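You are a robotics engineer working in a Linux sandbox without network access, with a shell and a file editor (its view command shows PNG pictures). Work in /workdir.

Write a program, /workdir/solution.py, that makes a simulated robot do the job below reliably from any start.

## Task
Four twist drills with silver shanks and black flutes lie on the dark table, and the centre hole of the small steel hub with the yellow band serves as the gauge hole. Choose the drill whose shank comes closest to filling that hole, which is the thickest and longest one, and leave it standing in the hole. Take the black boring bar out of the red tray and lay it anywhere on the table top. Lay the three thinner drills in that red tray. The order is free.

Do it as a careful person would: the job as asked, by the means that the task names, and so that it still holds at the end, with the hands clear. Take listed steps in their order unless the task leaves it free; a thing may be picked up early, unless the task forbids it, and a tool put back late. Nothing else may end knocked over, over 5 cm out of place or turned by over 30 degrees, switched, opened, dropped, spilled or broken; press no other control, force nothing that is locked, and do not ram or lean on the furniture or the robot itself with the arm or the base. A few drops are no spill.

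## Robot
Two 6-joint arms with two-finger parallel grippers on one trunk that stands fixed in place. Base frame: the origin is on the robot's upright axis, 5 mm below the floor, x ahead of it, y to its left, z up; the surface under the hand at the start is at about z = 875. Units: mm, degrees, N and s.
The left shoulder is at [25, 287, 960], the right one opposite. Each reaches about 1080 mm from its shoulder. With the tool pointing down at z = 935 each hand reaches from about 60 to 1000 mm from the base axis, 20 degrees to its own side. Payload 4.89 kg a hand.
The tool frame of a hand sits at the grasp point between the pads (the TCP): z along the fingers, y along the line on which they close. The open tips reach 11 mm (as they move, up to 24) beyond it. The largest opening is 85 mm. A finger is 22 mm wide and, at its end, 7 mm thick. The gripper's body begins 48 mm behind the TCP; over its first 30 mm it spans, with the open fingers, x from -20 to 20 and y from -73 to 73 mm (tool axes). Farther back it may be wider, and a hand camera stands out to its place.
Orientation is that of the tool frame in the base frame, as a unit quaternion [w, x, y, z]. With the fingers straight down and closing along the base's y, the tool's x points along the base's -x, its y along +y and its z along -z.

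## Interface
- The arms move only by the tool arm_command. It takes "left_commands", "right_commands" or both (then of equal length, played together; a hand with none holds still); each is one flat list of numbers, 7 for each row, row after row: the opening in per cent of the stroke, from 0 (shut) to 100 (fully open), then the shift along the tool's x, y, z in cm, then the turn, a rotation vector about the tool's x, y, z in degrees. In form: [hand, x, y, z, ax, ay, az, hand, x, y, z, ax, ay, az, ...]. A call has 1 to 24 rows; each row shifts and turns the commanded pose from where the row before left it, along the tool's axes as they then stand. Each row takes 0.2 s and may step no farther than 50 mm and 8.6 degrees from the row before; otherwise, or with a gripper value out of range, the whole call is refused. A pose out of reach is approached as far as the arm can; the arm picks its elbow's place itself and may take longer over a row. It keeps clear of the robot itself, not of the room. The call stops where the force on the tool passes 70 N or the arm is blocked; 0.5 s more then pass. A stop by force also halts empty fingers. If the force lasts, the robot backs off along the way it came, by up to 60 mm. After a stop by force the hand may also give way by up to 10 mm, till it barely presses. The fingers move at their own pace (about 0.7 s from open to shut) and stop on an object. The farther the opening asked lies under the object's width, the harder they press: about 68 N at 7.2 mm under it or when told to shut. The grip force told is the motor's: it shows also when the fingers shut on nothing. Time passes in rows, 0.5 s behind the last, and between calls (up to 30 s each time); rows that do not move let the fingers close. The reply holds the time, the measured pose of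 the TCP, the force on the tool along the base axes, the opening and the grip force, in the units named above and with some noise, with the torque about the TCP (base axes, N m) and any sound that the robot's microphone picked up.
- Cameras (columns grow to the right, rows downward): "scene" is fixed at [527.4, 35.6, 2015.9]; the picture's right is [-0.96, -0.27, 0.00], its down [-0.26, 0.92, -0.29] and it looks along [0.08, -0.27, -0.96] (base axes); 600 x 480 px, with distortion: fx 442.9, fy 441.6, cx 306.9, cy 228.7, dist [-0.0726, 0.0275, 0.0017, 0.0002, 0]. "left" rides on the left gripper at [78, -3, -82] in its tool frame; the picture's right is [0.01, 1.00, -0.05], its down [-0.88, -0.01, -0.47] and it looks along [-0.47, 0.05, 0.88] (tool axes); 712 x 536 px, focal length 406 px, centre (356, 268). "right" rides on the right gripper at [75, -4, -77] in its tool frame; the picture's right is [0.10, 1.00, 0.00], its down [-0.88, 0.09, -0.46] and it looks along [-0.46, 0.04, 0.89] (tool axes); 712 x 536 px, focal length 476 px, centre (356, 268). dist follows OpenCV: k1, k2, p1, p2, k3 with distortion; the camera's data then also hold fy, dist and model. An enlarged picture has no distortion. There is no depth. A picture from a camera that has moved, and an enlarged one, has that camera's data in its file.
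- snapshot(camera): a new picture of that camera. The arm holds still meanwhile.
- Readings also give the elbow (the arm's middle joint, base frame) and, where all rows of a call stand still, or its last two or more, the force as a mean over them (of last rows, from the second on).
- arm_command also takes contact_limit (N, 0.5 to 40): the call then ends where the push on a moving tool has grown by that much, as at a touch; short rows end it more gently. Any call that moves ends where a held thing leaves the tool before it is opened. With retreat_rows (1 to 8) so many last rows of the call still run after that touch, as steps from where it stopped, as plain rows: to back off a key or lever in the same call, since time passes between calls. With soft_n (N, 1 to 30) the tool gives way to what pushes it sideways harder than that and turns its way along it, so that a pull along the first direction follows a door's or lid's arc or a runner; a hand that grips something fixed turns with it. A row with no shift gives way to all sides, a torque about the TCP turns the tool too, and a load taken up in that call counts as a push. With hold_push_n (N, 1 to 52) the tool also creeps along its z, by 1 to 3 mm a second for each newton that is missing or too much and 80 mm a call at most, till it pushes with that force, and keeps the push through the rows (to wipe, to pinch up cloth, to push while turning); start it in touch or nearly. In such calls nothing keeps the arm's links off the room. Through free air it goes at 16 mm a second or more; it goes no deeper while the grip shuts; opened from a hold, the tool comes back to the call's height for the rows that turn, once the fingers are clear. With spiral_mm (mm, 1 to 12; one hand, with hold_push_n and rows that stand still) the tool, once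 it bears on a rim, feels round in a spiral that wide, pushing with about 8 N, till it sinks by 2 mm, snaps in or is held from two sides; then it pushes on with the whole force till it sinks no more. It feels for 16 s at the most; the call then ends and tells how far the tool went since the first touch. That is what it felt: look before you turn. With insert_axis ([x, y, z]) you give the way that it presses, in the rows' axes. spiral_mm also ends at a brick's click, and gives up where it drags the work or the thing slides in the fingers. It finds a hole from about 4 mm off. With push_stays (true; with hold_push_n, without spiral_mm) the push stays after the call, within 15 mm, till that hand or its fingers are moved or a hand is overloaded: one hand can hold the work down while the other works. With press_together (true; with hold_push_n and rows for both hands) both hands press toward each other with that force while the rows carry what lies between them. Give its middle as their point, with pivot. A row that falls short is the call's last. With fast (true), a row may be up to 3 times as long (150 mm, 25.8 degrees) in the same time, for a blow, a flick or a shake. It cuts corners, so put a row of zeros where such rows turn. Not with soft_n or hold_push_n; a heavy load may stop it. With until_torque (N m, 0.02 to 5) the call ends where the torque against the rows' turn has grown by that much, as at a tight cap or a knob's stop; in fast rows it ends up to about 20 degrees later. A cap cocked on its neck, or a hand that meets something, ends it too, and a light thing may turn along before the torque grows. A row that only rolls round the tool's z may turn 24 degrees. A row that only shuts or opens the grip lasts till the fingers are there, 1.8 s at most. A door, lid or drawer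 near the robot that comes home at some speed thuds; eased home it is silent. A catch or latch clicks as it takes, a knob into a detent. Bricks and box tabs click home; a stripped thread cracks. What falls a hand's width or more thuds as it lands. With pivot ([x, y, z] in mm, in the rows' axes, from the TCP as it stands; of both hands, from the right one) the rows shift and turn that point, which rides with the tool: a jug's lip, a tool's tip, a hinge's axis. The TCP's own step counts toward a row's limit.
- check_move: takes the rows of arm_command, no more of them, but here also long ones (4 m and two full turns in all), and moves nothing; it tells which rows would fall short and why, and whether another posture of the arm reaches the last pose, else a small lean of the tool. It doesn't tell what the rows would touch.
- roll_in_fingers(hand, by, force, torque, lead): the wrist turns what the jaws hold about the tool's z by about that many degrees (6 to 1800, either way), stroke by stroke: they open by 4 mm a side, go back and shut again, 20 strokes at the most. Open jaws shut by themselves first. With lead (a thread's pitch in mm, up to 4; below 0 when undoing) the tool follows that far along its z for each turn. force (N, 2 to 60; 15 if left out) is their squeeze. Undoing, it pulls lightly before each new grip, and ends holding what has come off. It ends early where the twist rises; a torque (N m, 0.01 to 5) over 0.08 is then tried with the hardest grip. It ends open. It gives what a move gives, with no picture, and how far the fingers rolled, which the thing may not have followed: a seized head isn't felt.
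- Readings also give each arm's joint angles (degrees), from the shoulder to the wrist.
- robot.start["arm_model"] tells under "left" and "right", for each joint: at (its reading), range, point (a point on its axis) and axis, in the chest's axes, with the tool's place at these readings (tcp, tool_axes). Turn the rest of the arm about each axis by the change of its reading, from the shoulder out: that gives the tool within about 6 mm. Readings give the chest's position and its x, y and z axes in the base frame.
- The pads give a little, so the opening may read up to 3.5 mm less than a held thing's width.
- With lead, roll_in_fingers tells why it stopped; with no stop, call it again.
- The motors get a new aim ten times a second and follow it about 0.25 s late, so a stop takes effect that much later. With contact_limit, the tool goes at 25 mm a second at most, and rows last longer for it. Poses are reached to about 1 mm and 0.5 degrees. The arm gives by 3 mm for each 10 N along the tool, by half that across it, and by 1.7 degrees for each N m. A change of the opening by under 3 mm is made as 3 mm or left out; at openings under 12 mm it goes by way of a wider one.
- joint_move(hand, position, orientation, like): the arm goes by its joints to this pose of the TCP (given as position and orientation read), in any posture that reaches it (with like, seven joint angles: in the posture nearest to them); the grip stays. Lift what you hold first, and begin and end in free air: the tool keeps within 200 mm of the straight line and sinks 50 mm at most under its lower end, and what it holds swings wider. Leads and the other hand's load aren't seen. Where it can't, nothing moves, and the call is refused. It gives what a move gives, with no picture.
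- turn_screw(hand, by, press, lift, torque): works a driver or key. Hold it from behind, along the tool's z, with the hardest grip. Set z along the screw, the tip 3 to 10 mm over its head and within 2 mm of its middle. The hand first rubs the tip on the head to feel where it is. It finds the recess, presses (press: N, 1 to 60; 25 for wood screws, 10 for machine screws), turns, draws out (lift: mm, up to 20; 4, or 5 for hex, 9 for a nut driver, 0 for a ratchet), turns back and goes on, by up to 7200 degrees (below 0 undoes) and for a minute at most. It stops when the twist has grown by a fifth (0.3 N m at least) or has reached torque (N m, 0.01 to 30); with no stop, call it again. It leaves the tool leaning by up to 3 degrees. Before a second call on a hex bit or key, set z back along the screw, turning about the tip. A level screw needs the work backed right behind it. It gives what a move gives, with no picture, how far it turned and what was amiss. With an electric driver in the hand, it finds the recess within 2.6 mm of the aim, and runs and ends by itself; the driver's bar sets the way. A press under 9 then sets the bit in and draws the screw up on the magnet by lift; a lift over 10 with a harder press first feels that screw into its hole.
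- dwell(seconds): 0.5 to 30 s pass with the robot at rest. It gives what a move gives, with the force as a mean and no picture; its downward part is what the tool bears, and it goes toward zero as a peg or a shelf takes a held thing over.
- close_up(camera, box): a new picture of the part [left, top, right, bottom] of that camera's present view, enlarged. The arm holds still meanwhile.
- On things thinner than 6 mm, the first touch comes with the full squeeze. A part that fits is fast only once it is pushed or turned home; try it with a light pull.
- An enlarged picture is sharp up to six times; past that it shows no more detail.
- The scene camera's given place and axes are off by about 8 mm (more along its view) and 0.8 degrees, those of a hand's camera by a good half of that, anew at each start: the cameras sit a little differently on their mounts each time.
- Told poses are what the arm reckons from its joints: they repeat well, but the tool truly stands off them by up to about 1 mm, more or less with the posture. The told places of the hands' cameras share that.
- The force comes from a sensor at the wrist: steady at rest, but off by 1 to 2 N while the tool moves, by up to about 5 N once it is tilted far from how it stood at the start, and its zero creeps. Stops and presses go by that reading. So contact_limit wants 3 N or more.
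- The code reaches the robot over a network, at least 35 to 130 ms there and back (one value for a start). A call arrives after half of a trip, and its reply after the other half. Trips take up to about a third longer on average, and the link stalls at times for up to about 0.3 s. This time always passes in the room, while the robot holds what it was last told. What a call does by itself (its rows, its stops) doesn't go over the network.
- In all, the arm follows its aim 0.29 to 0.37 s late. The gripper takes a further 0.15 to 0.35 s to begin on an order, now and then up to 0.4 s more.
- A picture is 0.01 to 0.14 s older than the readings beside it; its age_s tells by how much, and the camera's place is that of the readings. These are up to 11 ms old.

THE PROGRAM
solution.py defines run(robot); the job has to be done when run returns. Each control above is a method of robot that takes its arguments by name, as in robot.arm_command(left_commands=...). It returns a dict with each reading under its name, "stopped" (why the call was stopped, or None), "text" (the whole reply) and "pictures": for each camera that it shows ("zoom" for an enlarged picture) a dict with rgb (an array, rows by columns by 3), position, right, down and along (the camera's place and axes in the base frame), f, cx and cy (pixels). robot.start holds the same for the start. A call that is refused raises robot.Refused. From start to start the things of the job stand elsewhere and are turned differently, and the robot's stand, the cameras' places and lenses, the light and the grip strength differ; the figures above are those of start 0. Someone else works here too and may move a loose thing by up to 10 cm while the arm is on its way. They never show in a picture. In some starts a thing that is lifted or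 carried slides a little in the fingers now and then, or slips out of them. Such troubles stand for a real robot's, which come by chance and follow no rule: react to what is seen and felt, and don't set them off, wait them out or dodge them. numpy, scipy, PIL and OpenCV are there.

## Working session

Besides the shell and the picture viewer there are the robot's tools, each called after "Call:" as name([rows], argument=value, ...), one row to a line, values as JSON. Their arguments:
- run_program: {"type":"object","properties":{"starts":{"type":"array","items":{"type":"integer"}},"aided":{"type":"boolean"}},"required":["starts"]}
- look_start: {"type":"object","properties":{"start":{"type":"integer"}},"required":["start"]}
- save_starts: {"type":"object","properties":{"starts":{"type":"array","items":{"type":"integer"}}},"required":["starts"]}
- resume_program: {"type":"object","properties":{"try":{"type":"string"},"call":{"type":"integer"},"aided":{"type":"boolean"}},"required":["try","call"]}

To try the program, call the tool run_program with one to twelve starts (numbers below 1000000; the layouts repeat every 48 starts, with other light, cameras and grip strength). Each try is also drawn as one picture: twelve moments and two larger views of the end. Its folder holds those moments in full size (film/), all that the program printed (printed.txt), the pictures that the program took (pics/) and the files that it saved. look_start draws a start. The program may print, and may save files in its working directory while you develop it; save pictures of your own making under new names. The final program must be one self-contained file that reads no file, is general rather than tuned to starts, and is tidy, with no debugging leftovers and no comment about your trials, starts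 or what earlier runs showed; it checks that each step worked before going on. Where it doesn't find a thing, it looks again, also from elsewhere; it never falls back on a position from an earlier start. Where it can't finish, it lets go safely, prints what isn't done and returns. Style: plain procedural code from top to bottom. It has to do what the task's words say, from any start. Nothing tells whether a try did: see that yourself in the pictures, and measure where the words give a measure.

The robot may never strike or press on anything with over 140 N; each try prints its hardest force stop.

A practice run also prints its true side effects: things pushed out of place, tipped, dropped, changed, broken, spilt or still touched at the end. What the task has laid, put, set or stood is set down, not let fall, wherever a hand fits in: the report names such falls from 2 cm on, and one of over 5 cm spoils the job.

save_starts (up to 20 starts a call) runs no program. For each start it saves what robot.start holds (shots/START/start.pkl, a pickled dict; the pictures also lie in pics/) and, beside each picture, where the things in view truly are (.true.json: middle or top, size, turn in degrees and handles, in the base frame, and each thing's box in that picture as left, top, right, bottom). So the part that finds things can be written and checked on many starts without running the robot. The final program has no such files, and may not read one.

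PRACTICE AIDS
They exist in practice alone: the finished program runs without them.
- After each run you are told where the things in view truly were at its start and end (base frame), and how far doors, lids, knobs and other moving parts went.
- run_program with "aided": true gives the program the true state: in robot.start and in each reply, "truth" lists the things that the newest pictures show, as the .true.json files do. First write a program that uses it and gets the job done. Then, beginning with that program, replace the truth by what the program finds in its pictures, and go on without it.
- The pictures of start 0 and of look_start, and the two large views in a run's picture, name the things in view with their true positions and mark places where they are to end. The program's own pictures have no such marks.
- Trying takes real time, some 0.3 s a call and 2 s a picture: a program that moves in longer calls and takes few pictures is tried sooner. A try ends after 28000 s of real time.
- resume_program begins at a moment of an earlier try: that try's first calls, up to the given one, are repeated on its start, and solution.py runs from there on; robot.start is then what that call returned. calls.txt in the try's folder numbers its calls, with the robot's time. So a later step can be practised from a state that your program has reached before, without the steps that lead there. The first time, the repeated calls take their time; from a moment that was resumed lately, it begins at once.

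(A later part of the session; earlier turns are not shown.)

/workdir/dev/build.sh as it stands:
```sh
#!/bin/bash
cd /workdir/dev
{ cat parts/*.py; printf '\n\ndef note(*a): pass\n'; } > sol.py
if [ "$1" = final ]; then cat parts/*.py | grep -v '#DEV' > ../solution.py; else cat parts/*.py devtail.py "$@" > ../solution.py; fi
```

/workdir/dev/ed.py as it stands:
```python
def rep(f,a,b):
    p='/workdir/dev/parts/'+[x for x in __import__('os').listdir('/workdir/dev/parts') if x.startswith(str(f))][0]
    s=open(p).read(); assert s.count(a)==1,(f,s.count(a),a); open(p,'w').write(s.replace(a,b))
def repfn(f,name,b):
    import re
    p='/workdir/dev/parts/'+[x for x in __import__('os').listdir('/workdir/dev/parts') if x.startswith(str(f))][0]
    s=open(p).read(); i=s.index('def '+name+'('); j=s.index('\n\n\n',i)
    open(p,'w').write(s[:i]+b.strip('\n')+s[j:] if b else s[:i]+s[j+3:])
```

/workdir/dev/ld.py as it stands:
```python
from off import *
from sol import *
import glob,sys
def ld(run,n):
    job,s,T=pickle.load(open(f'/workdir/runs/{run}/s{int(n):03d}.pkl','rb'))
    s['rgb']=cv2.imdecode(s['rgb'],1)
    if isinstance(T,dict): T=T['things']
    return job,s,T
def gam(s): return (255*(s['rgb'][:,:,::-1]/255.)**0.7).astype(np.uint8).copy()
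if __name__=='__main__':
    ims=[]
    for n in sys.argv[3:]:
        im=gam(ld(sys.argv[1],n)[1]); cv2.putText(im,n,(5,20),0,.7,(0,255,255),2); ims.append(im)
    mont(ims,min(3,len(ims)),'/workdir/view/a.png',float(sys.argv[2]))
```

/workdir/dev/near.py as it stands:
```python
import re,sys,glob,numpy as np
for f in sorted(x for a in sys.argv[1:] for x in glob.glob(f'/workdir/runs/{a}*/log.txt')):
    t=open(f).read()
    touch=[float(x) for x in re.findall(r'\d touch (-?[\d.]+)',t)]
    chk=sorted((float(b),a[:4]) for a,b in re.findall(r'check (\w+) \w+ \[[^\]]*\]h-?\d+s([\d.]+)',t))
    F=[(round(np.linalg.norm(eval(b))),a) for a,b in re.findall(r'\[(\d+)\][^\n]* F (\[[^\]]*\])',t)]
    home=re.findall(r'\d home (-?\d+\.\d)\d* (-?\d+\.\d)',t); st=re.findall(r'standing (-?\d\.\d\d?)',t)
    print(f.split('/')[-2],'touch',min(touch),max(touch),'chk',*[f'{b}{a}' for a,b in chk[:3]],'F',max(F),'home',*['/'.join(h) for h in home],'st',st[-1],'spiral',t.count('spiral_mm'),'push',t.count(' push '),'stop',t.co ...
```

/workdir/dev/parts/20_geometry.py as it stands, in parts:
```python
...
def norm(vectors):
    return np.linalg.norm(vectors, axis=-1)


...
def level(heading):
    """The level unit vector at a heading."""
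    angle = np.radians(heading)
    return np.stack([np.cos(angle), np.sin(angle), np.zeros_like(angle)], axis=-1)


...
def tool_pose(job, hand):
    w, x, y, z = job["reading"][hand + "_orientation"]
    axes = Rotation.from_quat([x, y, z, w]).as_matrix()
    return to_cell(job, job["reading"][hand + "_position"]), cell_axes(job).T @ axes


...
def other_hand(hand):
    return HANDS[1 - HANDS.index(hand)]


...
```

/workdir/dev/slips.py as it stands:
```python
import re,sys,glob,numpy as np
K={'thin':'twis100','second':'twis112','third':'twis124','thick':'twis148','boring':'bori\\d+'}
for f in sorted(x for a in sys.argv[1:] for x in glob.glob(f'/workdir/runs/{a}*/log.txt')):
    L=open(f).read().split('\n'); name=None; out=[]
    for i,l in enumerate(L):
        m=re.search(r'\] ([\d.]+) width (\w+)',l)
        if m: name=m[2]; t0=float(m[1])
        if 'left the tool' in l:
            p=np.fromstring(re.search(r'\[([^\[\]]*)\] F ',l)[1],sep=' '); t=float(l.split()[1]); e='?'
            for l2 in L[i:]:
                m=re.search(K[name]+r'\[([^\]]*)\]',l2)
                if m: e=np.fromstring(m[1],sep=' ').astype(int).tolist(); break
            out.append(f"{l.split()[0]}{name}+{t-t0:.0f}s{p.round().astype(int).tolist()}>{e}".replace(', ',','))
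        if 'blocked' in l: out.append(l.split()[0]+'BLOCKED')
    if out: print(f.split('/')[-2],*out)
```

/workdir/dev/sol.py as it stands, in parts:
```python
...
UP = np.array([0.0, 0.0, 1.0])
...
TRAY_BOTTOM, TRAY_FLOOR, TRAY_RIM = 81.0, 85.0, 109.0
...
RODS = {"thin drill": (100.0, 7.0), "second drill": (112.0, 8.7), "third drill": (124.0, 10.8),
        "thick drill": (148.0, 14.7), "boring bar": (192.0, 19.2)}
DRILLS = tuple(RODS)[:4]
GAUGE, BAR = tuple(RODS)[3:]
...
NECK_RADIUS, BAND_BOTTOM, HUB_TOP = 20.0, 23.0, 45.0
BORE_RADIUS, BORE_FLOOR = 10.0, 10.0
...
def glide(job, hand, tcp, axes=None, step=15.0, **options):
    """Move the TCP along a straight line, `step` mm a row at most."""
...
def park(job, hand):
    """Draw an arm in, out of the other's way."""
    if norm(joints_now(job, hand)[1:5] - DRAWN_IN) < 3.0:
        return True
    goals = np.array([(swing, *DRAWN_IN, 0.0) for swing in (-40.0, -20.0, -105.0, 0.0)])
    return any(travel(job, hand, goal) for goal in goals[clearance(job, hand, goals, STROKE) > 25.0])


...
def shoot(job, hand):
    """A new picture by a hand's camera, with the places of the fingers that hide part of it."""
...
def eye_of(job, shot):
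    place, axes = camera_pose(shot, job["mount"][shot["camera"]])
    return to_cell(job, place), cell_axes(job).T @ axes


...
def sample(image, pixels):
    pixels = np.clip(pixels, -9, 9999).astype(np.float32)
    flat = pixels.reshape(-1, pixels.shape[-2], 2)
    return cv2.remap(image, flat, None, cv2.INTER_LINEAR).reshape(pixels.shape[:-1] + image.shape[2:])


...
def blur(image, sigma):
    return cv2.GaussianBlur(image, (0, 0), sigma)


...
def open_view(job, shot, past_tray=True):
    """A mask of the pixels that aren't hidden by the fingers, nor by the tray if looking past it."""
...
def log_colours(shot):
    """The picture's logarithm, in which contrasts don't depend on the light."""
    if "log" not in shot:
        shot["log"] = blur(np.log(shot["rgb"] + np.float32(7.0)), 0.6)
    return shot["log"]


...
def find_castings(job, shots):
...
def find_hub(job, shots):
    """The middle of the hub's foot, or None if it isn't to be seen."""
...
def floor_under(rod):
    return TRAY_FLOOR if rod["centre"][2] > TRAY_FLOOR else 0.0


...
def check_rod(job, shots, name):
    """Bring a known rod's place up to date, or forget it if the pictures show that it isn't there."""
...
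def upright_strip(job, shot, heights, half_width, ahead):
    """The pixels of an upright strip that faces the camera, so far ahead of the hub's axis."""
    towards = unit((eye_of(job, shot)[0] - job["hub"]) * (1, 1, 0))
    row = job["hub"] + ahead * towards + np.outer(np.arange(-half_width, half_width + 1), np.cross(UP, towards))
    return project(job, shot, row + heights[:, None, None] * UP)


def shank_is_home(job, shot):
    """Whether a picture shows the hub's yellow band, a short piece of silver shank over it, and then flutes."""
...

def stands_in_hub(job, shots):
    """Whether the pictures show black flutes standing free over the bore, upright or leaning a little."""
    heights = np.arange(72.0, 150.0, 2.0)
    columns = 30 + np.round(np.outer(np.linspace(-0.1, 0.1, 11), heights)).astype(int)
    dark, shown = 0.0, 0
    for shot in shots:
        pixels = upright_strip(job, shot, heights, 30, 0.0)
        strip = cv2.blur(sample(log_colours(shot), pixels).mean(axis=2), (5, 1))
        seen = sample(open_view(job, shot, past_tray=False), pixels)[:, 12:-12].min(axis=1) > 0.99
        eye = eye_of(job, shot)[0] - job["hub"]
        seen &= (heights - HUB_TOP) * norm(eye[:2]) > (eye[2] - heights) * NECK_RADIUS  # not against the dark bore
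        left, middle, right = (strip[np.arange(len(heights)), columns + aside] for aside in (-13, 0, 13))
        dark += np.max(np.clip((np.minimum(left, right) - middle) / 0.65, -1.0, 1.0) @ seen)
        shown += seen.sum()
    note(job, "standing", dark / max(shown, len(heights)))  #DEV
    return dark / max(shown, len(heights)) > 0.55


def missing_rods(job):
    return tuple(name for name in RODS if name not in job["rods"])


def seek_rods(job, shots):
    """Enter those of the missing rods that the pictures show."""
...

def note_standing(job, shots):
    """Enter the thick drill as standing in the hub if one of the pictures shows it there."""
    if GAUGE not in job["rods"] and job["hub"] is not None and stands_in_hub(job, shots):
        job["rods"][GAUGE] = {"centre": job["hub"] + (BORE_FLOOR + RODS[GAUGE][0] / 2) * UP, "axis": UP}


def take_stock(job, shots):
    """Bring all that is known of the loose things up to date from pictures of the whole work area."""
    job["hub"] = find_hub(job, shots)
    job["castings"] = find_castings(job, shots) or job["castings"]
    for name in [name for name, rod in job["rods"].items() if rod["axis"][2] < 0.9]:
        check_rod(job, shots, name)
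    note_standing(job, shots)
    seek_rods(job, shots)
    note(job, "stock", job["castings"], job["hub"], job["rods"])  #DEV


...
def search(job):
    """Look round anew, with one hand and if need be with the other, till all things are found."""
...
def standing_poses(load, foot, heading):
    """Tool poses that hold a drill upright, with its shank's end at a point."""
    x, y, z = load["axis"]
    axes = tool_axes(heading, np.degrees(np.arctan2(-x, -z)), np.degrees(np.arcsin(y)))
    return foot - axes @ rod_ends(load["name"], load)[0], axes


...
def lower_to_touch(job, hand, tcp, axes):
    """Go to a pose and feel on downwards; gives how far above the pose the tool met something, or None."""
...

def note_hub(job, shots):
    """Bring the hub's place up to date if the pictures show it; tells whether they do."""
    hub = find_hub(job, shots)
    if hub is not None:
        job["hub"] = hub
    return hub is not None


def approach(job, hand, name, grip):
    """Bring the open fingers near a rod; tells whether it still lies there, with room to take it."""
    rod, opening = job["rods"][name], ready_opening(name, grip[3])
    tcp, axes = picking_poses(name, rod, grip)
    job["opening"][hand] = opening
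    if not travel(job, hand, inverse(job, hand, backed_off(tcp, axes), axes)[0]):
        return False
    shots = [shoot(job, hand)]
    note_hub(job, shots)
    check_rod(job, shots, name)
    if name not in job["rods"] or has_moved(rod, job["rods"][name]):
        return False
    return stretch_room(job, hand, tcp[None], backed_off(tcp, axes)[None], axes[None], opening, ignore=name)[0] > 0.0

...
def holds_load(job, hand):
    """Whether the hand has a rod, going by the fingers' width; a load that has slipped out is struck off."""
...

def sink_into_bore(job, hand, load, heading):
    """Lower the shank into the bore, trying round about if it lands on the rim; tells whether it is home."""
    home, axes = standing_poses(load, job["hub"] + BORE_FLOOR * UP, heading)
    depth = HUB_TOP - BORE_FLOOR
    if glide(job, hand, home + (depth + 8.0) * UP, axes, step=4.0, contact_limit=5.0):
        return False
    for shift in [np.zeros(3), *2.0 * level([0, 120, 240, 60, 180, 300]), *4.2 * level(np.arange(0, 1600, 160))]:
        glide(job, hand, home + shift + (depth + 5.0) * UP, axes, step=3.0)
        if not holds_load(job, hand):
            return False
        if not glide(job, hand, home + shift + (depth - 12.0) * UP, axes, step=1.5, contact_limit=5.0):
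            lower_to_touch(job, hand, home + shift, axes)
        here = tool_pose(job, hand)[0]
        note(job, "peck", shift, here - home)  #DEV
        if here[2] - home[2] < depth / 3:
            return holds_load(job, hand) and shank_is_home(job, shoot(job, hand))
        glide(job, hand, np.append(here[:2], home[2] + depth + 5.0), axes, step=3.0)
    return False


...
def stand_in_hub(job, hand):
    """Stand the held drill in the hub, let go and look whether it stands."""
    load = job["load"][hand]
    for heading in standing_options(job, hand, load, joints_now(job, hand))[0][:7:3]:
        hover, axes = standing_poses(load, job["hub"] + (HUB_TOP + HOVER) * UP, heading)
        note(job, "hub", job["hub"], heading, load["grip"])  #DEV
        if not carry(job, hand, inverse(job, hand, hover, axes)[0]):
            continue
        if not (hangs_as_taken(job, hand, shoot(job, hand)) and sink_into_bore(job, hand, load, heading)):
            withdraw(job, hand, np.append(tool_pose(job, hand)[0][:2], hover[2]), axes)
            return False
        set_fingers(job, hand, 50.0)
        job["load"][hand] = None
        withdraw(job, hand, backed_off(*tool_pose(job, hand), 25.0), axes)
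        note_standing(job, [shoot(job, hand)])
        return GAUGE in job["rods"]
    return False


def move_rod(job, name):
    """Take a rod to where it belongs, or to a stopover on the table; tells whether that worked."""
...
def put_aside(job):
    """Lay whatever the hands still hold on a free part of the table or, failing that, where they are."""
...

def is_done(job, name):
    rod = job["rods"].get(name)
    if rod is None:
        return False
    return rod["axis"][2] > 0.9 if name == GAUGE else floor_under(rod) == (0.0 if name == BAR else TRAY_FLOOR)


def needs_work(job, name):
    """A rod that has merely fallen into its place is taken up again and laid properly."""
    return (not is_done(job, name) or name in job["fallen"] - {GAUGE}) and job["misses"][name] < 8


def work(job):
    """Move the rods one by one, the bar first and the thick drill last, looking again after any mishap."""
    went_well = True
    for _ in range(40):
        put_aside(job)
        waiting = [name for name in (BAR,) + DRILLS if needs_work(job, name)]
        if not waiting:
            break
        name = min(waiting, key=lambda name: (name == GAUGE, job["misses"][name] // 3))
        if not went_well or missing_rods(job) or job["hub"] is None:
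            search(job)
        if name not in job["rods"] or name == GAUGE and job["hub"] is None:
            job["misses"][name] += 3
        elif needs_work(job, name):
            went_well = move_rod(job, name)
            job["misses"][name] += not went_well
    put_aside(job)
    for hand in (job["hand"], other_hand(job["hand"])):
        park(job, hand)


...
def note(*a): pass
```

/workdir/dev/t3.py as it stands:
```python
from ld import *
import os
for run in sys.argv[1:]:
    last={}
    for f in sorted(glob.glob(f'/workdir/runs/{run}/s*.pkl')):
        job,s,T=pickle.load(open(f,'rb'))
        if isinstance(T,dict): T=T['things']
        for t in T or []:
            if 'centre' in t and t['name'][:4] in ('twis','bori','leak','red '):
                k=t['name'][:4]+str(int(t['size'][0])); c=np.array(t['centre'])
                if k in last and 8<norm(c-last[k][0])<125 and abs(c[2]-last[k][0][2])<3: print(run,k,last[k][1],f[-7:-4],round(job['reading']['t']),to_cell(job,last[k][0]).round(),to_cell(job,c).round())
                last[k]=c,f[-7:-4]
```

```bash
cd /workdir/dev; python3 - <<'E'
from ed import *
repfn(70,'sink_into_bore','''
def sink_into_bore(job, hand, load, heading):
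    """Lower the shank into the bore, trying round about if it lands on the rim; tells whether it is home."""
    home, axes = standing_poses(load, job["hub"] + BORE_FLOOR * UP, heading)
    depth = HUB_TOP - BORE_FLOOR
    over = home + (depth + 12.0) * UP
    for shift in [np.zeros(3), *2.0 * level([0, 120, 240, 60, 180, 300]), *4.2 * level(160 * np.arange(9))]:
        if glide(job, hand, over + shift, axes, step=4.0, contact_limit=5.0):
            return False
        if not glide(job, hand, home + shift + (depth - 12.0) * UP, axes, step=1.5, contact_limit=5.0):
            lower_to_touch(job, hand, home + shift, axes)
        short = tool_pose(job, hand)[0][2] - home[2]
        note(job, "peck", shift, short)  #DEV
        if short < depth / 2 or not holds_load(job, hand):
            return holds_load(job, hand) and shank_is_home(job, shoot(job, hand))
        over = home + (max(short, depth) + 4.0) * UP
        glide(job, hand, over + shift, axes, step=3.0)
    return False
''')
repfn(70,'needs_work','''
def waiting_rods(job):
    """The rods yet to be moved; one that has merely fallen into its place is taken up again and laid properly."""
    return [name for name in (BAR,) + DRILLS
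            if (not is_done(job, name) or name in job["fallen"] - {GAUGE}) and job["misses"][name] < 8]
''')
repfn(70,'work','''
def work(job):
    """Move the rods one by one, the bar first and the thick drill last; look round after any mishap and at the end."""
    went_well = True
    for _ in range(40):
        put_aside(job)
        if not (went_well and waiting_rods(job)) or missing_rods(job) or job["hub"] is None:
            search(job)
        if not waiting_rods(job):
            break
        name = min(waiting_rods(job), key=lambda name: (name == GAUGE, job["misses"][name] // 3))
        if name not in job["rods"] or name == GAUGE and job["hub"] is None:
            job["misses"][name] += 3
        else:
            went_well = move_rod(job, name)
            job["misses"][name] += not went_well
    put_aside(job)
    for hand in (job["hand"], other_hand(job["hand"])):
        park(job, hand)
''')
repfn(55,'stands_in_hub','''
def check_standing(job, shots):
    """Enter the thick drill as standing in the hub if black flutes show over the bore, or strike it off if none do."""
    heights = np.arange(72.0, 150.0, 2.0)
    columns = 30 + np.round(np.outer(np.linspace(-0.1, 0.1, 11), heights)).astype(int)  # it may lean a little
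    dark, shown = 0.0, 0
    for shot in shots:
        pixels = upright_strip(job, shot, heights, 30, 0.0)
        strip = cv2.blur(sample(log_colours(shot), pixels).mean(axis=2), (5, 1))
        seen = sample(open_view(job, shot, past_tray=False), pixels)[:, 12:-12].min(axis=1) > 0.99
        eye = eye_of(job, shot)[0] - job["hub"]
        seen &= (heights - HUB_TOP) * norm(eye[:2]) > (eye[2] - heights) * NECK_RADIUS  # not against the dark bore
        left, middle, right = (strip[np.arange(len(heights)), columns + aside] for aside in (-13, 0, 13))
        dark += np.max(np.clip((np.minimum(left, right) - middle) / 0.65, -1.0, 1.0) @ seen)
        shown += seen.sum()
    note(job, "standing", dark / max(shown, 1), shown)  #DEV
    if shown >= 25 and dark > 0.5 * shown:
        job["rods"][GAUGE] = {"centre": job["hub"] + (BORE_FLOOR + RODS[GAUGE][0] / 2) * UP, "axis": UP}
    elif shown >= 25 and dark < 0.25 * shown and is_done(job, GAUGE):
        del job["rods"][GAUGE]
''')
repfn(55,'note_standing','')
repfn(70,'is_done','')
repfn(70,'note_hub','')
rep(55,'''def missing_rods(job):''','''def is_done(job, name):
    rod = job["rods"].get(name)
    if rod is None:
        return False
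    return rod["axis"][2] > 0.9 if name == GAUGE else floor_under(rod) == (0.0 if name == BAR else TRAY_FLOOR)


def missing_rods(job):''')
repfn(55,'take_stock','''
def note_hub(job, shots):
    """Bring the hub's place up to date if the pictures show it; tells whether they do."""
    hub = find_hub(job, shots)
    if hub is not None:
        job["hub"] = hub
    return hub is not None


def take_stock(job, shots):
    """Bring all that is known of the loose things up to date from pictures of the whole work area."""
    if note_hub(job, shots) or is_done(job, GAUGE):
        check_standing(job, shots)
    else:
        job["hub"] = None
    job["castings"] = find_castings(job, shots) or job["castings"]
    for name in [name for name, rod in job["rods"].items() if rod["axis"][2] < 0.9]:
        check_rod(job, shots, name)
    seek_rods(job, shots)
    note(job, "stock", job["castings"], job["hub"], job["rods"])  #DEV
''')
rep(70,'''        note_standing(job, [shoot(job, hand)])
''','''        check_standing(job, [shoot(job, hand)])
''')
E
./build.sh; grep -n 'needs_work\|note_standing\|stands_in_hub' parts/*; sed -i "s/'spiral',t.count('spiral_mm')/'peck',t.count(' peck ')/" near.py
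```

```text
(no output)
```

Call:
run_program(starts=[72,74,81,82,83,84,85,86,87,88], aided=true)

```text
start 72: the program ran to its end; ended at 360 s after 165 calls; force stops 0; side effects: none; picture: runs/019_start72/film.png
truly, at the start (base frame, mm): boring bar middle [687.0, -289.0, 959.0], turned -85.0 degrees; bay 7 table top [459.0, -663.0, 864.0], turned -173.0 degrees; twist drill middle [451.0, -232.0, 869.0], turned -145.0 degrees; red tool tray top [697.0, -368.0, 949.0], turned -83.0 degrees; twist drill middle [609.0, -295.0, 868.0], turned -166.0 degrees; twist drill middle [623.0, -347.0, 867.0], turned -179.0 degrees; twist drill middle [605.0, -469.0, 871.0], turned 108.0 degrees; hub bore top [288.0, -506.0, 874.0], turned 116.0 degrees; carrier casting middle [529.0, -740.0, 886.0], turned -54.0 degrees; leak master hub middle [288.0, -506.0, 886.0], turned 94.0 degrees; red tool tray middle [697.0, -368.0, 959.0], turned -83.0 degrees
truly, at the end (base frame, mm): boring bar middle [493.0, -426.0, 874.0], turned -83.0 degrees; bay 7 table top [459.0, -663.0, 864.0], turned -173.0 degrees; twist drill middle [703.0, -416.0, 954.0], turned -43.0 degrees; red tool tray top [697.0, -368.0, 949.0], turned -83.0 degrees; twist drill middle [687.0, -291.0, 953.0], turned 136.0 degrees; twist drill middle [694.0, -342.0, 952.0], turned 136.0 degrees; twist drill middle [288.0, -504.0, 948.0], turned 75.0 degrees; hub bore top [288.0, -506.0, 874.0], turned 116.0 degrees; leak master hub middle [288.0, -506.0, 886.0], turned 94.0 degrees
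truly, parts that move: mill 6 main switch turns from 0 (shut) to 90 (open) degrees: 90 at the start, 90 to 90 on the way, 90 at the end
The job is done.
t 360 real 506 [0, 0, 0, 1, 0]

start 74: the program ran to its end; ended at 430 s after 196 calls; force stops 0; side effects: none; picture: runs/019_start74/film.png
truly, at the start (base frame, mm): boring bar middle [785.0, 203.0, 955.0], turned -46.0 degrees; bay 7 table top [846.0, -231.0, 860.0], turned -134.0 degrees; twist drill middle [655.0, 194.0, 866.0], turned -141.0 degrees; red tool tray top [842.0, 147.0, 945.0], turned -44.0 degrees; twist drill middle [699.0, 169.0, 865.0], turned 55.0 degrees; twist drill middle [777.0, 110.0, 864.0], turned -147.0 degrees; twist drill middle [684.0, -87.0, 868.0], turned 174.0 degrees; hub bore top [753.0, -183.0, 870.0], turned 126.0 degrees; leak master hub middle [753.0, -183.0, 883.0], turned 104.0 degrees; carrier casting middle [912.0, -215.0, 880.0], turned -90.0 degrees; red tool tray middle [842.0, 147.0, 955.0], turned -44.0 degrees; job card middle [827.0, 275.0, 1410.0], turned -44.0 degrees
truly, at the end (base frame, mm): boring bar middle [563.0, 9.0, 870.0], turned -164.0 degrees; bay 7 table top [846.0, -231.0, 860.0], turned -134.0 degrees; twist drill middle [806.0, 182.0, 951.0], turned 176.0 degrees; red tool tray top [843.0, 147.0, 945.0], turned -44.0 degrees; twist drill middle [839.0, 147.0, 950.0], turned -3.0 degrees; twist drill middle [867.0, 101.0, 949.0], turned 175.0 degrees; twist drill middle [752.0, -183.0, 944.0], turned -146.0 degrees; hub bore top [753.0, -183.0, 870.0], turned 126.0 degrees
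The thin drill has slipped out of the fingers.
The job is done.
t 430 real 591 [3, 0, 0, 0, 0]

start 81: the program ran to its end; ended at 322 s after 148 calls; force stops 0; side effects: none; picture: runs/019_start81/film.png
truly, at the start (base frame, mm): boring bar middle [761.0, 87.0, 957.0], turned -48.0 degrees; bay 7 table top [808.0, -349.0, 862.0], turned -136.0 degrees; twist drill middle [647.0, 114.0, 868.0], turned -120.0 degrees; red tool tray top [816.0, 29.0, 947.0], turned -46.0 degrees; twist drill middle [698.0, 57.0, 867.0], turned -136.0 degrees; twist drill middle [782.0, 15.0, 866.0], turned -146.0 degrees; twist drill middle [728.0, -178.0, 870.0], turned -52.0 degrees; hub bore top [492.0, -129.0, 872.0], turned 98.0 degrees; leak master hub middle [492.0, -129.0, 885.0], turned 75.0 degrees; job card middle [805.0, 158.0, 1412.0], turned -46.0 degrees; red tool tray middle [816.0, 29.0, 957.0], turned -46.0 degrees; carrier casting middle [890.0, -355.0, 884.0], turned -30.0 degrees
truly, at the end (base frame, mm): boring bar middle [603.0, -339.0, 872.0], turned -46.0 degrees; bay 7 table top [808.0, -349.0, 862.0], turned -136.0 degrees; twist drill middle [747.0, 104.0, 953.0], turned 174.0 degrees; red tool tray top [816.0, 29.0, 947.0], turned -46.0 degrees; twist drill middle [782.0, 67.0, 952.0], turned 174.0 degrees; twist drill middle [814.0, -5.0, 951.0], turned 134.0 degrees; twist drill middle [494.0, -128.0, 946.0], turned -67.0 degrees; hub bore top [492.0, -128.0, 872.0], turned 98.0 degrees
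The job is done.
t 322 real 448 [0, 0, 0, 1, 0]

start 82: the program ran to its end; ended at 327 s after 146 calls; force stops 0; side effects: none; picture: runs/019_start82/film.png
truly, at the start (base frame, mm): boring bar middle [716.0, 152.0, 968.0], turned -51.0 degrees; bay 7 table top [740.0, -286.0, 874.0], turned -139.0 degrees; twist drill middle [422.0, 28.0, 879.0], turned -135.0 degrees; red tool tray top [769.0, 92.0, 959.0], turned -49.0 degrees; twist drill middle [526.0, -2.0, 878.0], turned -117.0 degrees; twist drill middle [672.0, 18.0, 877.0], turned 179.0 degrees; twist drill middle [576.0, -122.0, 881.0], turned -127.0 degrees; hub bore top [697.0, -139.0, 884.0], turned 16.0 degrees; leak master hub middle [697.0, -139.0, 896.0], turned -6.0 degrees; job card middle [764.0, 220.0, 1424.0], turned -49.0 degrees; red tool tray middle [769.0, 92.0, 969.0], turned -49.0 degrees; carrier casting middle [731.0, -379.0, 893.0], turned -18.0 degrees
truly, at the end (base frame, mm): boring bar middle [874.0, -227.0, 883.0], turned -49.0 degrees; bay 7 table top [740.0, -286.0, 874.0], turned -139.0 degrees; twist drill middle [738.0, 130.0, 964.0], turned -9.0 degrees; red tool tray top [768.0, 91.0, 959.0], turned -49.0 degrees; twist drill middle [793.0, 45.0, 963.0], turned -9.0 degrees; twist drill middle [767.0, 93.0, 962.0], turned 171.0 degrees; twist drill middle [697.0, -141.0, 958.0], turned -141.0 degrees; hub bore top [697.0, -139.0, 884.0], turned 16.0 degrees
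The job is done.
t 327 real 447 [0, 0, 0, 0, 1]

start 83: the program ran to its end; ended at 471 s after 225 calls; force stops 0; side effects: none; picture: runs/019_start83/film.png
truly, at the start (base frame, mm): boring bar middle [690.0, 162.0, 971.0], turned -46.0 degrees; bay 7 table top [750.0, -272.0, 876.0], turned -134.0 degrees; twist drill middle [369.0, -50.0, 881.0], turned -143.0 degrees; red tool tray top [747.0, 106.0, 961.0], turned -44.0 degrees; twist drill middle [644.0, 64.0, 880.0], turned -22.0 degrees; twist drill middle [640.0, -32.0, 879.0], turned 106.0 degrees; twist drill middle [576.0, -128.0, 883.0], turned 54.0 degrees; hub bore top [586.0, -297.0, 886.0], turned 91.0 degrees; leak master hub middle [586.0, -297.0, 898.0], turned 69.0 degrees; job card middle [732.0, 234.0, 1426.0], turned -44.0 degrees; red tool tray middle [747.0, 106.0, 971.0], turned -44.0 degrees; carrier casting middle [733.0, -404.0, 898.0], turned -15.0 degrees
truly, at the end (base frame, mm): boring bar middle [872.0, -197.0, 886.0], turned -44.0 degrees; bay 7 table top [750.0, -272.0, 876.0], turned -134.0 degrees; twist drill middle [685.0, 187.0, 966.0], turned -25.0 degrees; red tool tray top [747.0, 106.0, 961.0], turned -44.0 degrees; twist drill middle [785.0, 69.0, 965.0], turned 95.0 degrees; twist drill middle [720.0, 117.0, 964.0], turned 135.0 degrees; twist drill middle [586.0, -296.0, 960.0], turned 70.0 degrees; hub bore top [586.0, -297.0, 886.0], turned 91.0 degrees
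The thin drill has slipped out of the fingers.
The right arm was stopped in row 5 (right hand): the held thing left the tool.
The thin drill has slipped out of the fingers.
The thick drill has slipped out of the fingers.
The job is done.
t 471 real 632 [2, 1, 0, 1, 0]

start 84: the program ran to its end; ended at 506 s after 236 calls; force stops 0; side effects: twist drill on the floor; picture: runs/019_start84/film.png
truly, at the start (base frame, mm): boring bar middle [720.0, 192.0, 964.0], turned -45.0 degrees; bay 7 table top [789.0, -241.0, 870.0], turned -133.0 degrees; twist drill middle [577.0, 168.0, 875.0], turned -143.0 degrees; red tool tray top [778.0, 137.0, 955.0], turned -43.0 degrees; twist drill middle [660.0, 126.0, 874.0], turned -157.0 degrees; twist drill middle [698.0, 97.0, 874.0], turned -146.0 degrees; twist drill middle [715.0, -26.0, 877.0], turned 130.0 degrees; hub bore top [486.0, -131.0, 880.0], turned 146.0 degrees; leak master hub middle [486.0, -131.0, 892.0], turned 123.0 degrees; job card middle [760.0, 265.0, 1420.0], turned -43.0 degrees; red tool tray middle [778.0, 137.0, 965.0], turned -43.0 degrees
truly, at the end (base frame, mm): boring bar middle [610.0, -160.0, 880.0], turned -73.0 degrees; bay 7 table top [789.0, -241.0, 870.0], turned -133.0 degrees; twist drill middle [722.0, 189.0, 960.0], turned 177.0 degrees; red tool tray top [778.0, 137.0, 955.0], turned -43.0 degrees; twist drill middle [785.0, 111.0, 959.0], turned 177.0 degrees; twist drill middle [759.0, 155.0, 959.0], turned 177.0 degrees; twist drill middle [273.0, -443.0, 7.0], turned 40.0 degrees; hub bore top [486.0, -131.0, 880.0], turned 146.0 degrees
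The left arm was stopped in row 8 (left hand): the held thing left the tool.
The third drill has slipped out of the fingers.
The right arm was stopped in row 17 (right hand): the held thing left the tool.
The thick drill has slipped out of the fingers.
Not in its place: thick drill
t 506 real 685 [0, 0, 1, 10, 0]

start 85: the program ran to its end; ended at 275 s after 131 calls; force stops 0; side effects: none; picture: runs/019_start85/film.png
truly, at the start (base frame, mm): boring bar middle [795.0, 219.0, 969.0], turned -48.0 degrees; bay 7 table top [839.0, -217.0, 875.0], turned -136.0 degrees; twist drill middle [612.0, 127.0, 880.0], turned 103.0 degrees; red tool tray top [851.0, 161.0, 960.0], turned -46.0 degrees; twist drill middle [719.0, 161.0, 879.0], turned -146.0 degrees; twist drill middle [836.0, 6.0, 878.0], turned -25.0 degrees; twist drill middle [760.0, -104.0, 882.0], turned 159.0 degrees; hub bore top [571.0, -105.0, 885.0], turned 113.0 degrees; leak master hub middle [571.0, -105.0, 897.0], turned 91.0 degrees; red tool tray middle [851.0, 161.0, 970.0], turned -46.0 degrees; job card middle [840.0, 290.0, 1425.0], turned -46.0 degrees
truly, at the end (base frame, mm): boring bar middle [594.0, 3.0, 884.0], turned -167.0 degrees; bay 7 table top [839.0, -217.0, 875.0], turned -136.0 degrees; twist drill middle [866.0, 107.0, 965.0], turned -26.0 degrees; red tool tray top [851.0, 161.0, 960.0], turned -46.0 degrees; twist drill middle [825.0, 210.0, 964.0], turned 154.0 degrees; twist drill middle [867.0, 146.0, 963.0], turned -26.0 degrees; twist drill middle [570.0, -106.0, 959.0], turned 134.0 degrees; hub bore top [571.0, -105.0, 885.0], turned 113.0 degrees
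truly, parts that move: mill 6 main switch turns from 0 (shut) to 90 (open) degrees: 90 at the start, 90 to 90 on the way, 90 at the end
The job is done.
t 275 real 392 [0, 0, 0, 0, 0]

start 86: the program ran to its end; ended at 380 s after 178 calls; force stops 0; side effects: none; picture: runs/019_start86/film.png
truly, at the start (base frame, mm): boring bar middle [697.0, 149.0, 961.0], turned -44.0 degrees; bay 7 table top [773.0, -282.0, 867.0], turned -132.0 degrees; twist drill middle [399.0, -30.0, 872.0], turned 37.0 degrees; red tool tray top [757.0, 95.0, 952.0], turned -42.0 degrees; twist drill middle [608.0, 91.0, 871.0], turned 93.0 degrees; twist drill middle [624.0, -77.0, 870.0], turned 5.0 degrees; twist drill middle [632.0, -190.0, 874.0], turned 56.0 degrees; hub bore top [453.0, -194.0, 877.0], turned 59.0 degrees; leak master hub middle [453.0, -194.0, 889.0], turned 36.0 degrees; red tool tray middle [757.0, 95.0, 962.0], turned -42.0 degrees; job card middle [736.0, 223.0, 1417.0], turned -42.0 degrees; carrier casting middle [808.0, -402.0, 887.0], turned -2.0 degrees
truly, at the end (base frame, mm): boring bar middle [861.0, -174.0, 876.0], turned -42.0 degrees; bay 7 table top [773.0, -282.0, 867.0], turned -132.0 degrees; twist drill middle [834.0, 30.0, 957.0], turned -81.0 degrees; red tool tray top [757.0, 95.0, 952.0], turned -42.0 degrees; twist drill middle [778.0, 72.0, 956.0], turned 99.0 degrees; twist drill middle [705.0, 108.0, 955.0], turned -42.0 degrees; twist drill middle [453.0, -194.0, 951.0], turned -121.0 degrees; hub bore top [453.0, -194.0, 877.0], turned 59.0 degrees; leak master hub middle [453.0, -194.0, 889.0], turned 36.0 degrees
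truly, parts that move: mill 6 main switch turns from 0 (shut) to 90 (open) degrees: 90 at the start, 90 to 90 on the way, 90 at the end
The thin drill has slipped out of the fingers.
The right arm was stopped in row 17 (right hand): the held thing left the tool.
The thick drill has slipped out of the fingers.
The job is done.
t 380 real 532 [1, 0, 0, 1, 0]

start 87: the program ran to its end; ended at 299 s after 144 calls; force stops 0; side effects: none; picture: runs/019_start87/film.png
truly, at the start (base frame, mm): boring bar middle [710.0, 86.0, 957.0], turned -52.0 degrees; bay 7 table top [722.0, -352.0, 863.0], turned -140.0 degrees; twist drill middle [402.0, -69.0, 868.0], turned -22.0 degrees; red tool tray top [761.0, 24.0, 948.0], turned -50.0 degrees; twist drill middle [599.0, -51.0, 867.0], turned -109.0 degrees; twist drill middle [522.0, -154.0, 866.0], turned 22.0 degrees; twist drill middle [488.0, -290.0, 870.0], turned 50.0 degrees; hub bore top [567.0, -303.0, 873.0], turned -44.0 degrees; leak master hub middle [567.0, -303.0, 885.0], turned -67.0 degrees; job card middle [760.0, 153.0, 1413.0], turned -50.0 degrees; carrier casting middle [654.0, -444.0, 882.0], turned -51.0 degrees; red tool tray middle [761.0, 24.0, 958.0], turned -50.0 degrees
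truly, at the end (base frame, mm): boring bar middle [827.0, -260.0, 872.0], turned -51.0 degrees; bay 7 table top [722.0, -352.0, 863.0], turned -140.0 degrees; twist drill middle [742.0, 68.0, 953.0], turned -70.0 degrees; red tool tray top [761.0, 24.0, 948.0], turned -50.0 degrees; twist drill middle [794.0, -14.0, 952.0], turned -90.0 degrees; twist drill middle [724.0, 29.0, 951.0], turned -50.0 degrees; twist drill middle [567.0, -304.0, 947.0], turned 51.0 degrees; hub bore top [567.0, -303.0, 873.0], turned -44.0 degrees
The job is done.
t 299 real 419 [0, 0, 0, 0, 1]

start 88: the program ran to its end; ended at 265 s after 128 calls; force stops 0; side effects: none; picture: runs/019_start88/film.png
truly, at the start (base frame, mm): boring bar middle [692.0, 254.0, 961.0], turned -45.0 degrees; bay 7 table top [758.0, -179.0, 866.0], turned -133.0 degrees; twist drill middle [474.0, 158.0, 872.0], turned 116.0 degrees; red tool tray top [751.0, 199.0, 951.0], turned -43.0 degrees; twist drill middle [603.0, 218.0, 871.0], turned 46.0 degrees; twist drill middle [591.0, 69.0, 870.0], turned -178.0 degrees; twist drill middle [497.0, -48.0, 874.0], turned 168.0 degrees; hub bore top [566.0, -194.0, 876.0], turned 131.0 degrees; leak master hub middle [566.0, -194.0, 889.0], turned 109.0 degrees; job card middle [734.0, 327.0, 1416.0], turned -43.0 degrees; red tool tray middle [751.0, 199.0, 961.0], turned -43.0 degrees; carrier casting middle [835.0, -242.0, 887.0], turned -19.0 degrees
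truly, at the end (base frame, mm): boring bar middle [809.0, -40.0, 876.0], turned 17.0 degrees; bay 7 table top [758.0, -179.0, 866.0], turned -133.0 degrees; twist drill middle [789.0, 167.0, 957.0], turned 96.0 degrees; red tool tray top [751.0, 199.0, 951.0], turned -43.0 degrees; twist drill middle [752.0, 199.0, 956.0], turned 96.0 degrees; twist drill middle [707.0, 226.0, 955.0], turned 96.0 degrees; twist drill middle [566.0, -193.0, 950.0], turned 163.0 degrees; hub bore top [566.0, -194.0, 876.0], turned 131.0 degrees
The job is done.
t 265 real 387 [0, 0, 0, 0, 0]
```

```bash
cd /workdir/dev; python3 near.py 019; python3 slips.py 019; python3 t3.py $(cd ../runs; ls -d 019*) | cut -c10-; grep -A22 'plan thick' ../runs/019_start84/log.txt | grep -v 'contact_limit' | cut -c1-150
```

```text
019_start72 touch -1.31 2.29 chk seco0.74 bori0.77 bori0.79 F (6, '36') home 2.2/2.2 st 0.99 peck 1 push 0 stop 1 stock 3
019_start74 touch 0.03 3.73 chk bori0.54 seco0.57 seco0.64 F (5, '40') home 2.2/2.3 st 0.9 peck 1 push 1 stop 0 stock 5
019_start81 touch -3.28 -0.17 chk thic0.05 thir0.56 thin0.67 F (6, '33') home 1.8/2.2 st 1.0 peck 1 push 0 stop 0 stock 3
019_start82 touch -2.26 -0.18 chk bori0.38 thin0.6 thir0.63 F (6, '36') home 2.4/2.3 st 0.93 peck 1 push 0 stop 0 stock 3
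019_start83 touch -1.06 39.16 chk seco0.12 bori0.48 thir0.64 F (5, '40') home 2.6/2.4 st 1.0 peck 1 push 0 stop 0 stock 6
019_start84 touch -0.86 7.98 chk bori0.58 bori0.6 bori0.6 F (9, '44') home st 0.05 peck 0 push 0 stop 0 stock 10
019_start85 touch -0.44 0.26 chk thin0.57 bori0.65 bori0.77 F (5, '34') home 2.2/2.5 st 0.92 peck 1 push 0 stop 0 stock 2
019_start86 touch -1.12 -0.17 chk seco0.54 bori0.65 thir0.67 F (4, '39') home 1.7/2.4 st 0.97 peck 2 push 0 stop 0 stock 4
019_start87 touch -0.16 0.67 chk bori0.33 thir0.58 bori0.69 F (7, '128') home 1.7/2.6 st 1.0 peck 2 push 0 stop 0 stock 3
019_start88 touch -1.1 -0.38 chk bori0.64 seco0.75 thir0.78 F (7, '33') home 2.3/2.4 st 0.97 peck 1 push 0 stop 0 stock 2
019_start74 [53]thin+3s[-29,-106,74]>[-28,-72,4] [75]thin+51s[-32,-96,28]>[-99,-200,4]
019_start83 [56]thin+8s[-53,-26,149]>[-49,-22,89] [82]thin+5s[-6,-12,165]>[-27,-12,145] [173]thick+2s[37,-252,63]>[37,-281,8]
019_start84 [89]third+6s[-149,-170,93]>[-169,-173,5] [132]thick+17s[-104,-424,116]>[25,-768,-863]
019_start86 [52]thin+3s[11,-222,71]>[15,-213,3] [126]thick+7s[3,-303,112]>[-100,-399,94]
81 twis148 042 044 105 [  88. -208.    8.] [  78. -304.    8.]
83 twis112 111 114 247 [ -44. -103.    5.] [ -36. -188.    5.]
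83 twis148 166 177 374 [  41. -288.    8.] [  37. -281.    8.]
84 bori192 036 041 98 [ 123. -332.   57.] [  79. -333.   58.]
84 twis124 081 092 196 [-169. -114.    5.] [-169. -173.    5.]
[118] 245.3 plan thick drill ('right', array([  2.,   0., -50.,   0.]), True)
[119] 251.3     left 22  [-517.07 -177.41  365.15] F [-1.1, 0.1, -0.2] w 24.4  
[120] 255.2     right 15  [ 119.17 -402.43  259.55] F [-1.3, -0.1, 1.4] w 33.6  
[121] 258.7     right 14  [   8.36 -159.17   66.55] F [-1.6, 0.1, 2.0] w 33.6  
[122] 258.7 shot right
[122] 258.7 check thick drill [  64.8 -163.1    7.4]h173s0.98 [  63.7 -164.     7.4]h175s0.92
[125] 265.6 touch -0.6
[126] 266.5     right 1  [  51.37 -161.46   23.65] F [-0.7, 0.9, 3.0] w 33.6  
[127] 268.3     right 2  [  51.37 -161.46   23.85] F [-0.9, 1.1, 3.4] w 16.8  
[127] 268.3 width thick drill 16.8
[128] 269.6     right 3  [  53.06 -161.52   30.65] F [-2.3, 1.3, -0.7] w 16.8  
[129] 271.6     right 6  [  10.98 -157.14   65.25] F [-1.8, 0.8, -0.3] w 16.8  
[130] 277.3     right 18  [ 51.22 -34.87 264.95] F [-0.3, 0.5, -0.7] w 16.8  
[131] 281.5     right 17  [ -14.83 -176.68  219.95] F [0.2, 0.2, -0.2] w 16.8  
[132] 285.3     right 17  [-103.53 -423.53  116.05] F [-0.1, -0.7, 0.5] w 0.0 stopped in row 17 (right hand): the held thing left the tool; the comman
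[133] 288.9     right 14  [ -59.65 -368.69  247.05] F [-0.7, -2.1, 0.0] w 0.0  ['heard: thud, thud']
[134] 291.0     right 2  [ -59.65 -368.69  247.05] F [-0.8, -1.8, -0.1] w 85.1  
[135] 291.0 shot right twis148[  25. -768. -863.]y83t120
[136] 293.9     right 10  [ -41.07 -246.93  201.55] F [-1.6, -0.7, 0.4] w 85.1  
[137] 293.9 shot right
```

```bash
cd /workdir/dev; cat t_seq.py; grep -n -A14 'def setthings\|def mkjob\|def truejob' off.py | head -50; sed -n '/^\[66\]/,/^\[76\]/p' ../runs/019_start74/log.txt | grep -v 'check\|^ \[\|standing\|stock' | cut -c1-150; sed -n '/^\[82\]/,/^\[86\]/p' ../runs/019_start83/log.txt | cut -c1-150;  sed -n '/^\[126\]/,/^\[128\]/p' ../runs/019_start86/log.txt | cut -c1-150; grep 'stock' ../runs/019_start86/log.txt | tail -2 | head -1 | grep -o "'thic[^s]*"
```

```text
from off import *
from sol import *
import sys,os,glob,json
def fulltruth(s):
    T=list(truth(s))
    for f in glob.glob(f'../shots/{s}/pics/*.true.json'):
        for t in json.load(open(f))['things']:
            if 'centre' in t and not any(x.get('centre')==t['centre'] for x in T): T.append(t)
    return T
def go(job,h,tcp,axes,op,tag):
    q=inverse(job,h,tcp,axes)[0]; t=time.time(); P=plan_path(job,h,q,op); setq(job,h,q)
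    dt=time.time()-t
    return f'!NOPATH-{tag}' if P is None else (f'[{tag}{dt:.0f}s]' if dt>3 else '')
for s in map(int,sys.argv[1:]):
    job=mkjob(s,False); setthings(job,fulltruth(s)); job['misses']={n:0 for n in RODS}
    if job['hub'] is None: job['hub']=np.array([190.,-400,0])
    for h in HANDS: setq(job,h,np.array([-40,*DRAWN_IN,0.]))
    o=f'{s}:'; t0=time.time()
    for n in (BAR,)+DRILLS:
        if n not in job['rods']: o+=' (no %s)'%n; continue
        for k in range(5):
            m=plan_move(job,n)
            if m is None:
                st=plan_push(job,n)
                if st is None: o+=f' !NONE-{n}'; break
                h,a,b,axes=st; r=job['rods'][n]; push=unit(b-a); setq(job,other_hand(h),np.array([-40,*DRAWN_IN,0.]))
                sh=min((0,-.35,.35),key=lambda x:abs((a+tip_reach(0)*axes[:,2]-r['centre'])@r['axis']-x*RODS[n][0]))
                o+=f" PUSH-{n[:4]}:{h[0]},{sh},{heading_of(push):.0f},t{np.degrees(np.arccos(-axes[2,2])):.0f}"+go(job,h,backed_off(a,axes),axes,0.,'p'); job['rods'][n]=pushed(n,r,sh,push); continue
            h,g,st=m; setq(job,other_hand(h),np.array([-40,*DRAWN_IN,0.]))
            o+=f" {n[:4]}:{h[0]}{g.round().astype(int).tolist()}".replace(', ',',')+('' if st else '>')
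            r=job['rods'][n]; tcp,axes=grasp_poses(n,r['centre'],heading_of(r['axis']),g)
            o+=go(job,h,backed_off(tcp,axes),axes,ready_opening(n,g[3]),'a')
            L=job['load'][h]=in_hand(n,g); del job['rods'][n]; q=joints_now(job,h)
            if st and n==GAUGE:
                hd=standing_options(job,h,L,q)[0][0]; tcp,axes=standing_poses(L,job['hub']+(HUB_TOP+HOVER)*UP,hd); o+=go(job,h,tcp,axes,RODS[n][1],'b')+f'@{hd:.0f}'
            else:
                sp=spot_options(job,h,L,0. if n==BAR else TRAY_FLOOR,q)[0][0] if st else stopover(with_arms_parked(job),h,L,q)
                tcp,axes=laying_poses(L,sp); o+=go(job,h,tcp+APPROACH*UP,axes,RODS[n][1],'b'); job['rods'][n]=lying_at(n,sp)
            job['load'][h]=None
            if st: break
    print(o,round(time.time()-t0),flush=True)
3:def mkjob(s,things=True):
4-    st=start(s); T=truth(s); o,u,v=tframe(T)
5-    job=dict(reading=dict(st),origin=o,yaw=float(sol.heading_of(u)),arms={h:sol.arm_measures(st,h) for h in sol.HANDS},castings=[],hub=None,rods={},doubt=0.,
6-      load=dict(left=None,right=None),opening=dict(left=85.,right=85.),rng=np.random.default_rng(0),mount={h:np.zeros(6) for h in ('left','right','scene')})
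7-    if things: setthings(job,T)
8-    return job
9:def setthings(job,T):
10-    for t in T:
11-        if t['name']=='leak master hub': job['hub']=sol.to_cell(job,t['centre'])*[1,1,0]
12-        if t['name']=='carrier casting': job['castings'].append(sol.to_cell(job,t['centre'])*[1,1,0])
13-        if t['name'] in('twist drill','boring bar'):
14-            n=min(sol.RODS,key=lambda k:abs(sol.RODS[k][0]-t['size'][0]))
15-            c=sol.to_cell(job,t['centre']); c[2]=sol.RODS[n][1]/2+(85 if c[2]>60 else 0)
16-            job['rods'][n]=dict(centre=c,axis=sol.level(t['yaw']-job['yaw']+180.*(n==sol.BAR)))
17-def setq(job,h,q):
18-    p,R,_=sol.forward(job,h,np.array([q])); r=job['reading']
19-    r[h+'_joint angles']=np.insert(q,2,0); r[h+'_position']=sol.to_base(job,p[0]); r[h+'_orientation']=np.roll(Rot.from_matrix(sol.cell_axes(job)@R[0]).as_quat(),1)
[66] 150.7     left 18  [ 157.18 -298.78  246.3 ] F [0.0, -1.5, 0.1] w 85.2  
[67] 150.7 shot left
[67] 150.7 seek ('thin drill',) 0.0 [[0.83]
[67] 150.7 plan thin drill ('left', array([ 24.,   0., -15.,   0.]), True)
[68] 159.1     left 19  [  79.05 -188.16  156.5 ] F [0.0, -1.0, 0.3] w 25.7  
[69] 163.7     left 19  [ -35.52 -109.92   86.9 ] F [-0.1, -0.2, 0.5] w 25.7  
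[70] 163.7 shot left
[71] 166.1     left 7 {'contact_limit': 8.0} [ -33.68 -102.74   57.1 ] F [-0.3, 0.2, 1.1] w 25.7  
[72] 168.1     left 6 {'contact_limit': 8.0} [-32.42 -96.12  29.6 ] F [-0.1, 0.3, 0.9] w 25.7  
[73] 170.5     left 12 {'contact_limit': 5.0} [-32.42 -96.12  26.7 ] F [0.2, 0.1, 1.6] w 25.7 stopped in row 9 (left hand): the force on the tool chan
[73] 170.5 touch 0.67
[74] 171.5     left 1  [-32.41 -95.84  27.5 ] F [0.1, 0.1, 0.6] w 25.7  
[75] 173.1     left 2  [-32.34 -95.77  27.8 ] F [0.0, -0.3, 0.8] w 0.0 stopped in row 2 (left hand): the held thing left the tool; the commanded pose 
[75] 173.1 width thin drill 0.0
[76] 174.9     left 2  [-32.34 -95.77  27.8 ] F [0.0, 0.0, 0.7] w 26.0  
[82] 179.9     right 6  [ -5.62 -11.78 164.82] F [-0.2, -0.2, 0.3] w 0.0 stopped in row 5 (right hand): the held thing left the tool; the commanded po
[82] 179.9 lay thin drill [ 25. -26.  85. 180.]
[82] 179.9 lay thin drill [-50. -26.  85. 180.]
[83] 183.4     right 14  [ -78.53 -377.19  244.92] F [0.0, 0.8, 0.6] w 0.0  
[84] 185.3     right 2  [ -78.53 -377.19  245.02] F [0.1, 0.9, 0.5] w 84.7  
[85] 185.3 shot right
[86] 188.1     right 10  [ -36.2  -222.52  199.82] F [0.6, -0.4, 0.1] w 84.7  
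[126] 275.7     right 18  [   2.96 -302.98  111.9 ] F [1.0, -0.1, 0.5] w 0.0 stopped in row 17 (right hand): the held thing left the tool; the command
[127] 278.7     right 11  [ -34.92 -381.36  242.1 ] F [0.4, 0.0, 0.6] w 0.0  
[128] 280.9     right 2  [ -34.92 -381.36  242.  ] F [0.2, -0.2, 1.0] w 85.3  
'thic': '[  53.3 -319.7    7.4]h50
```

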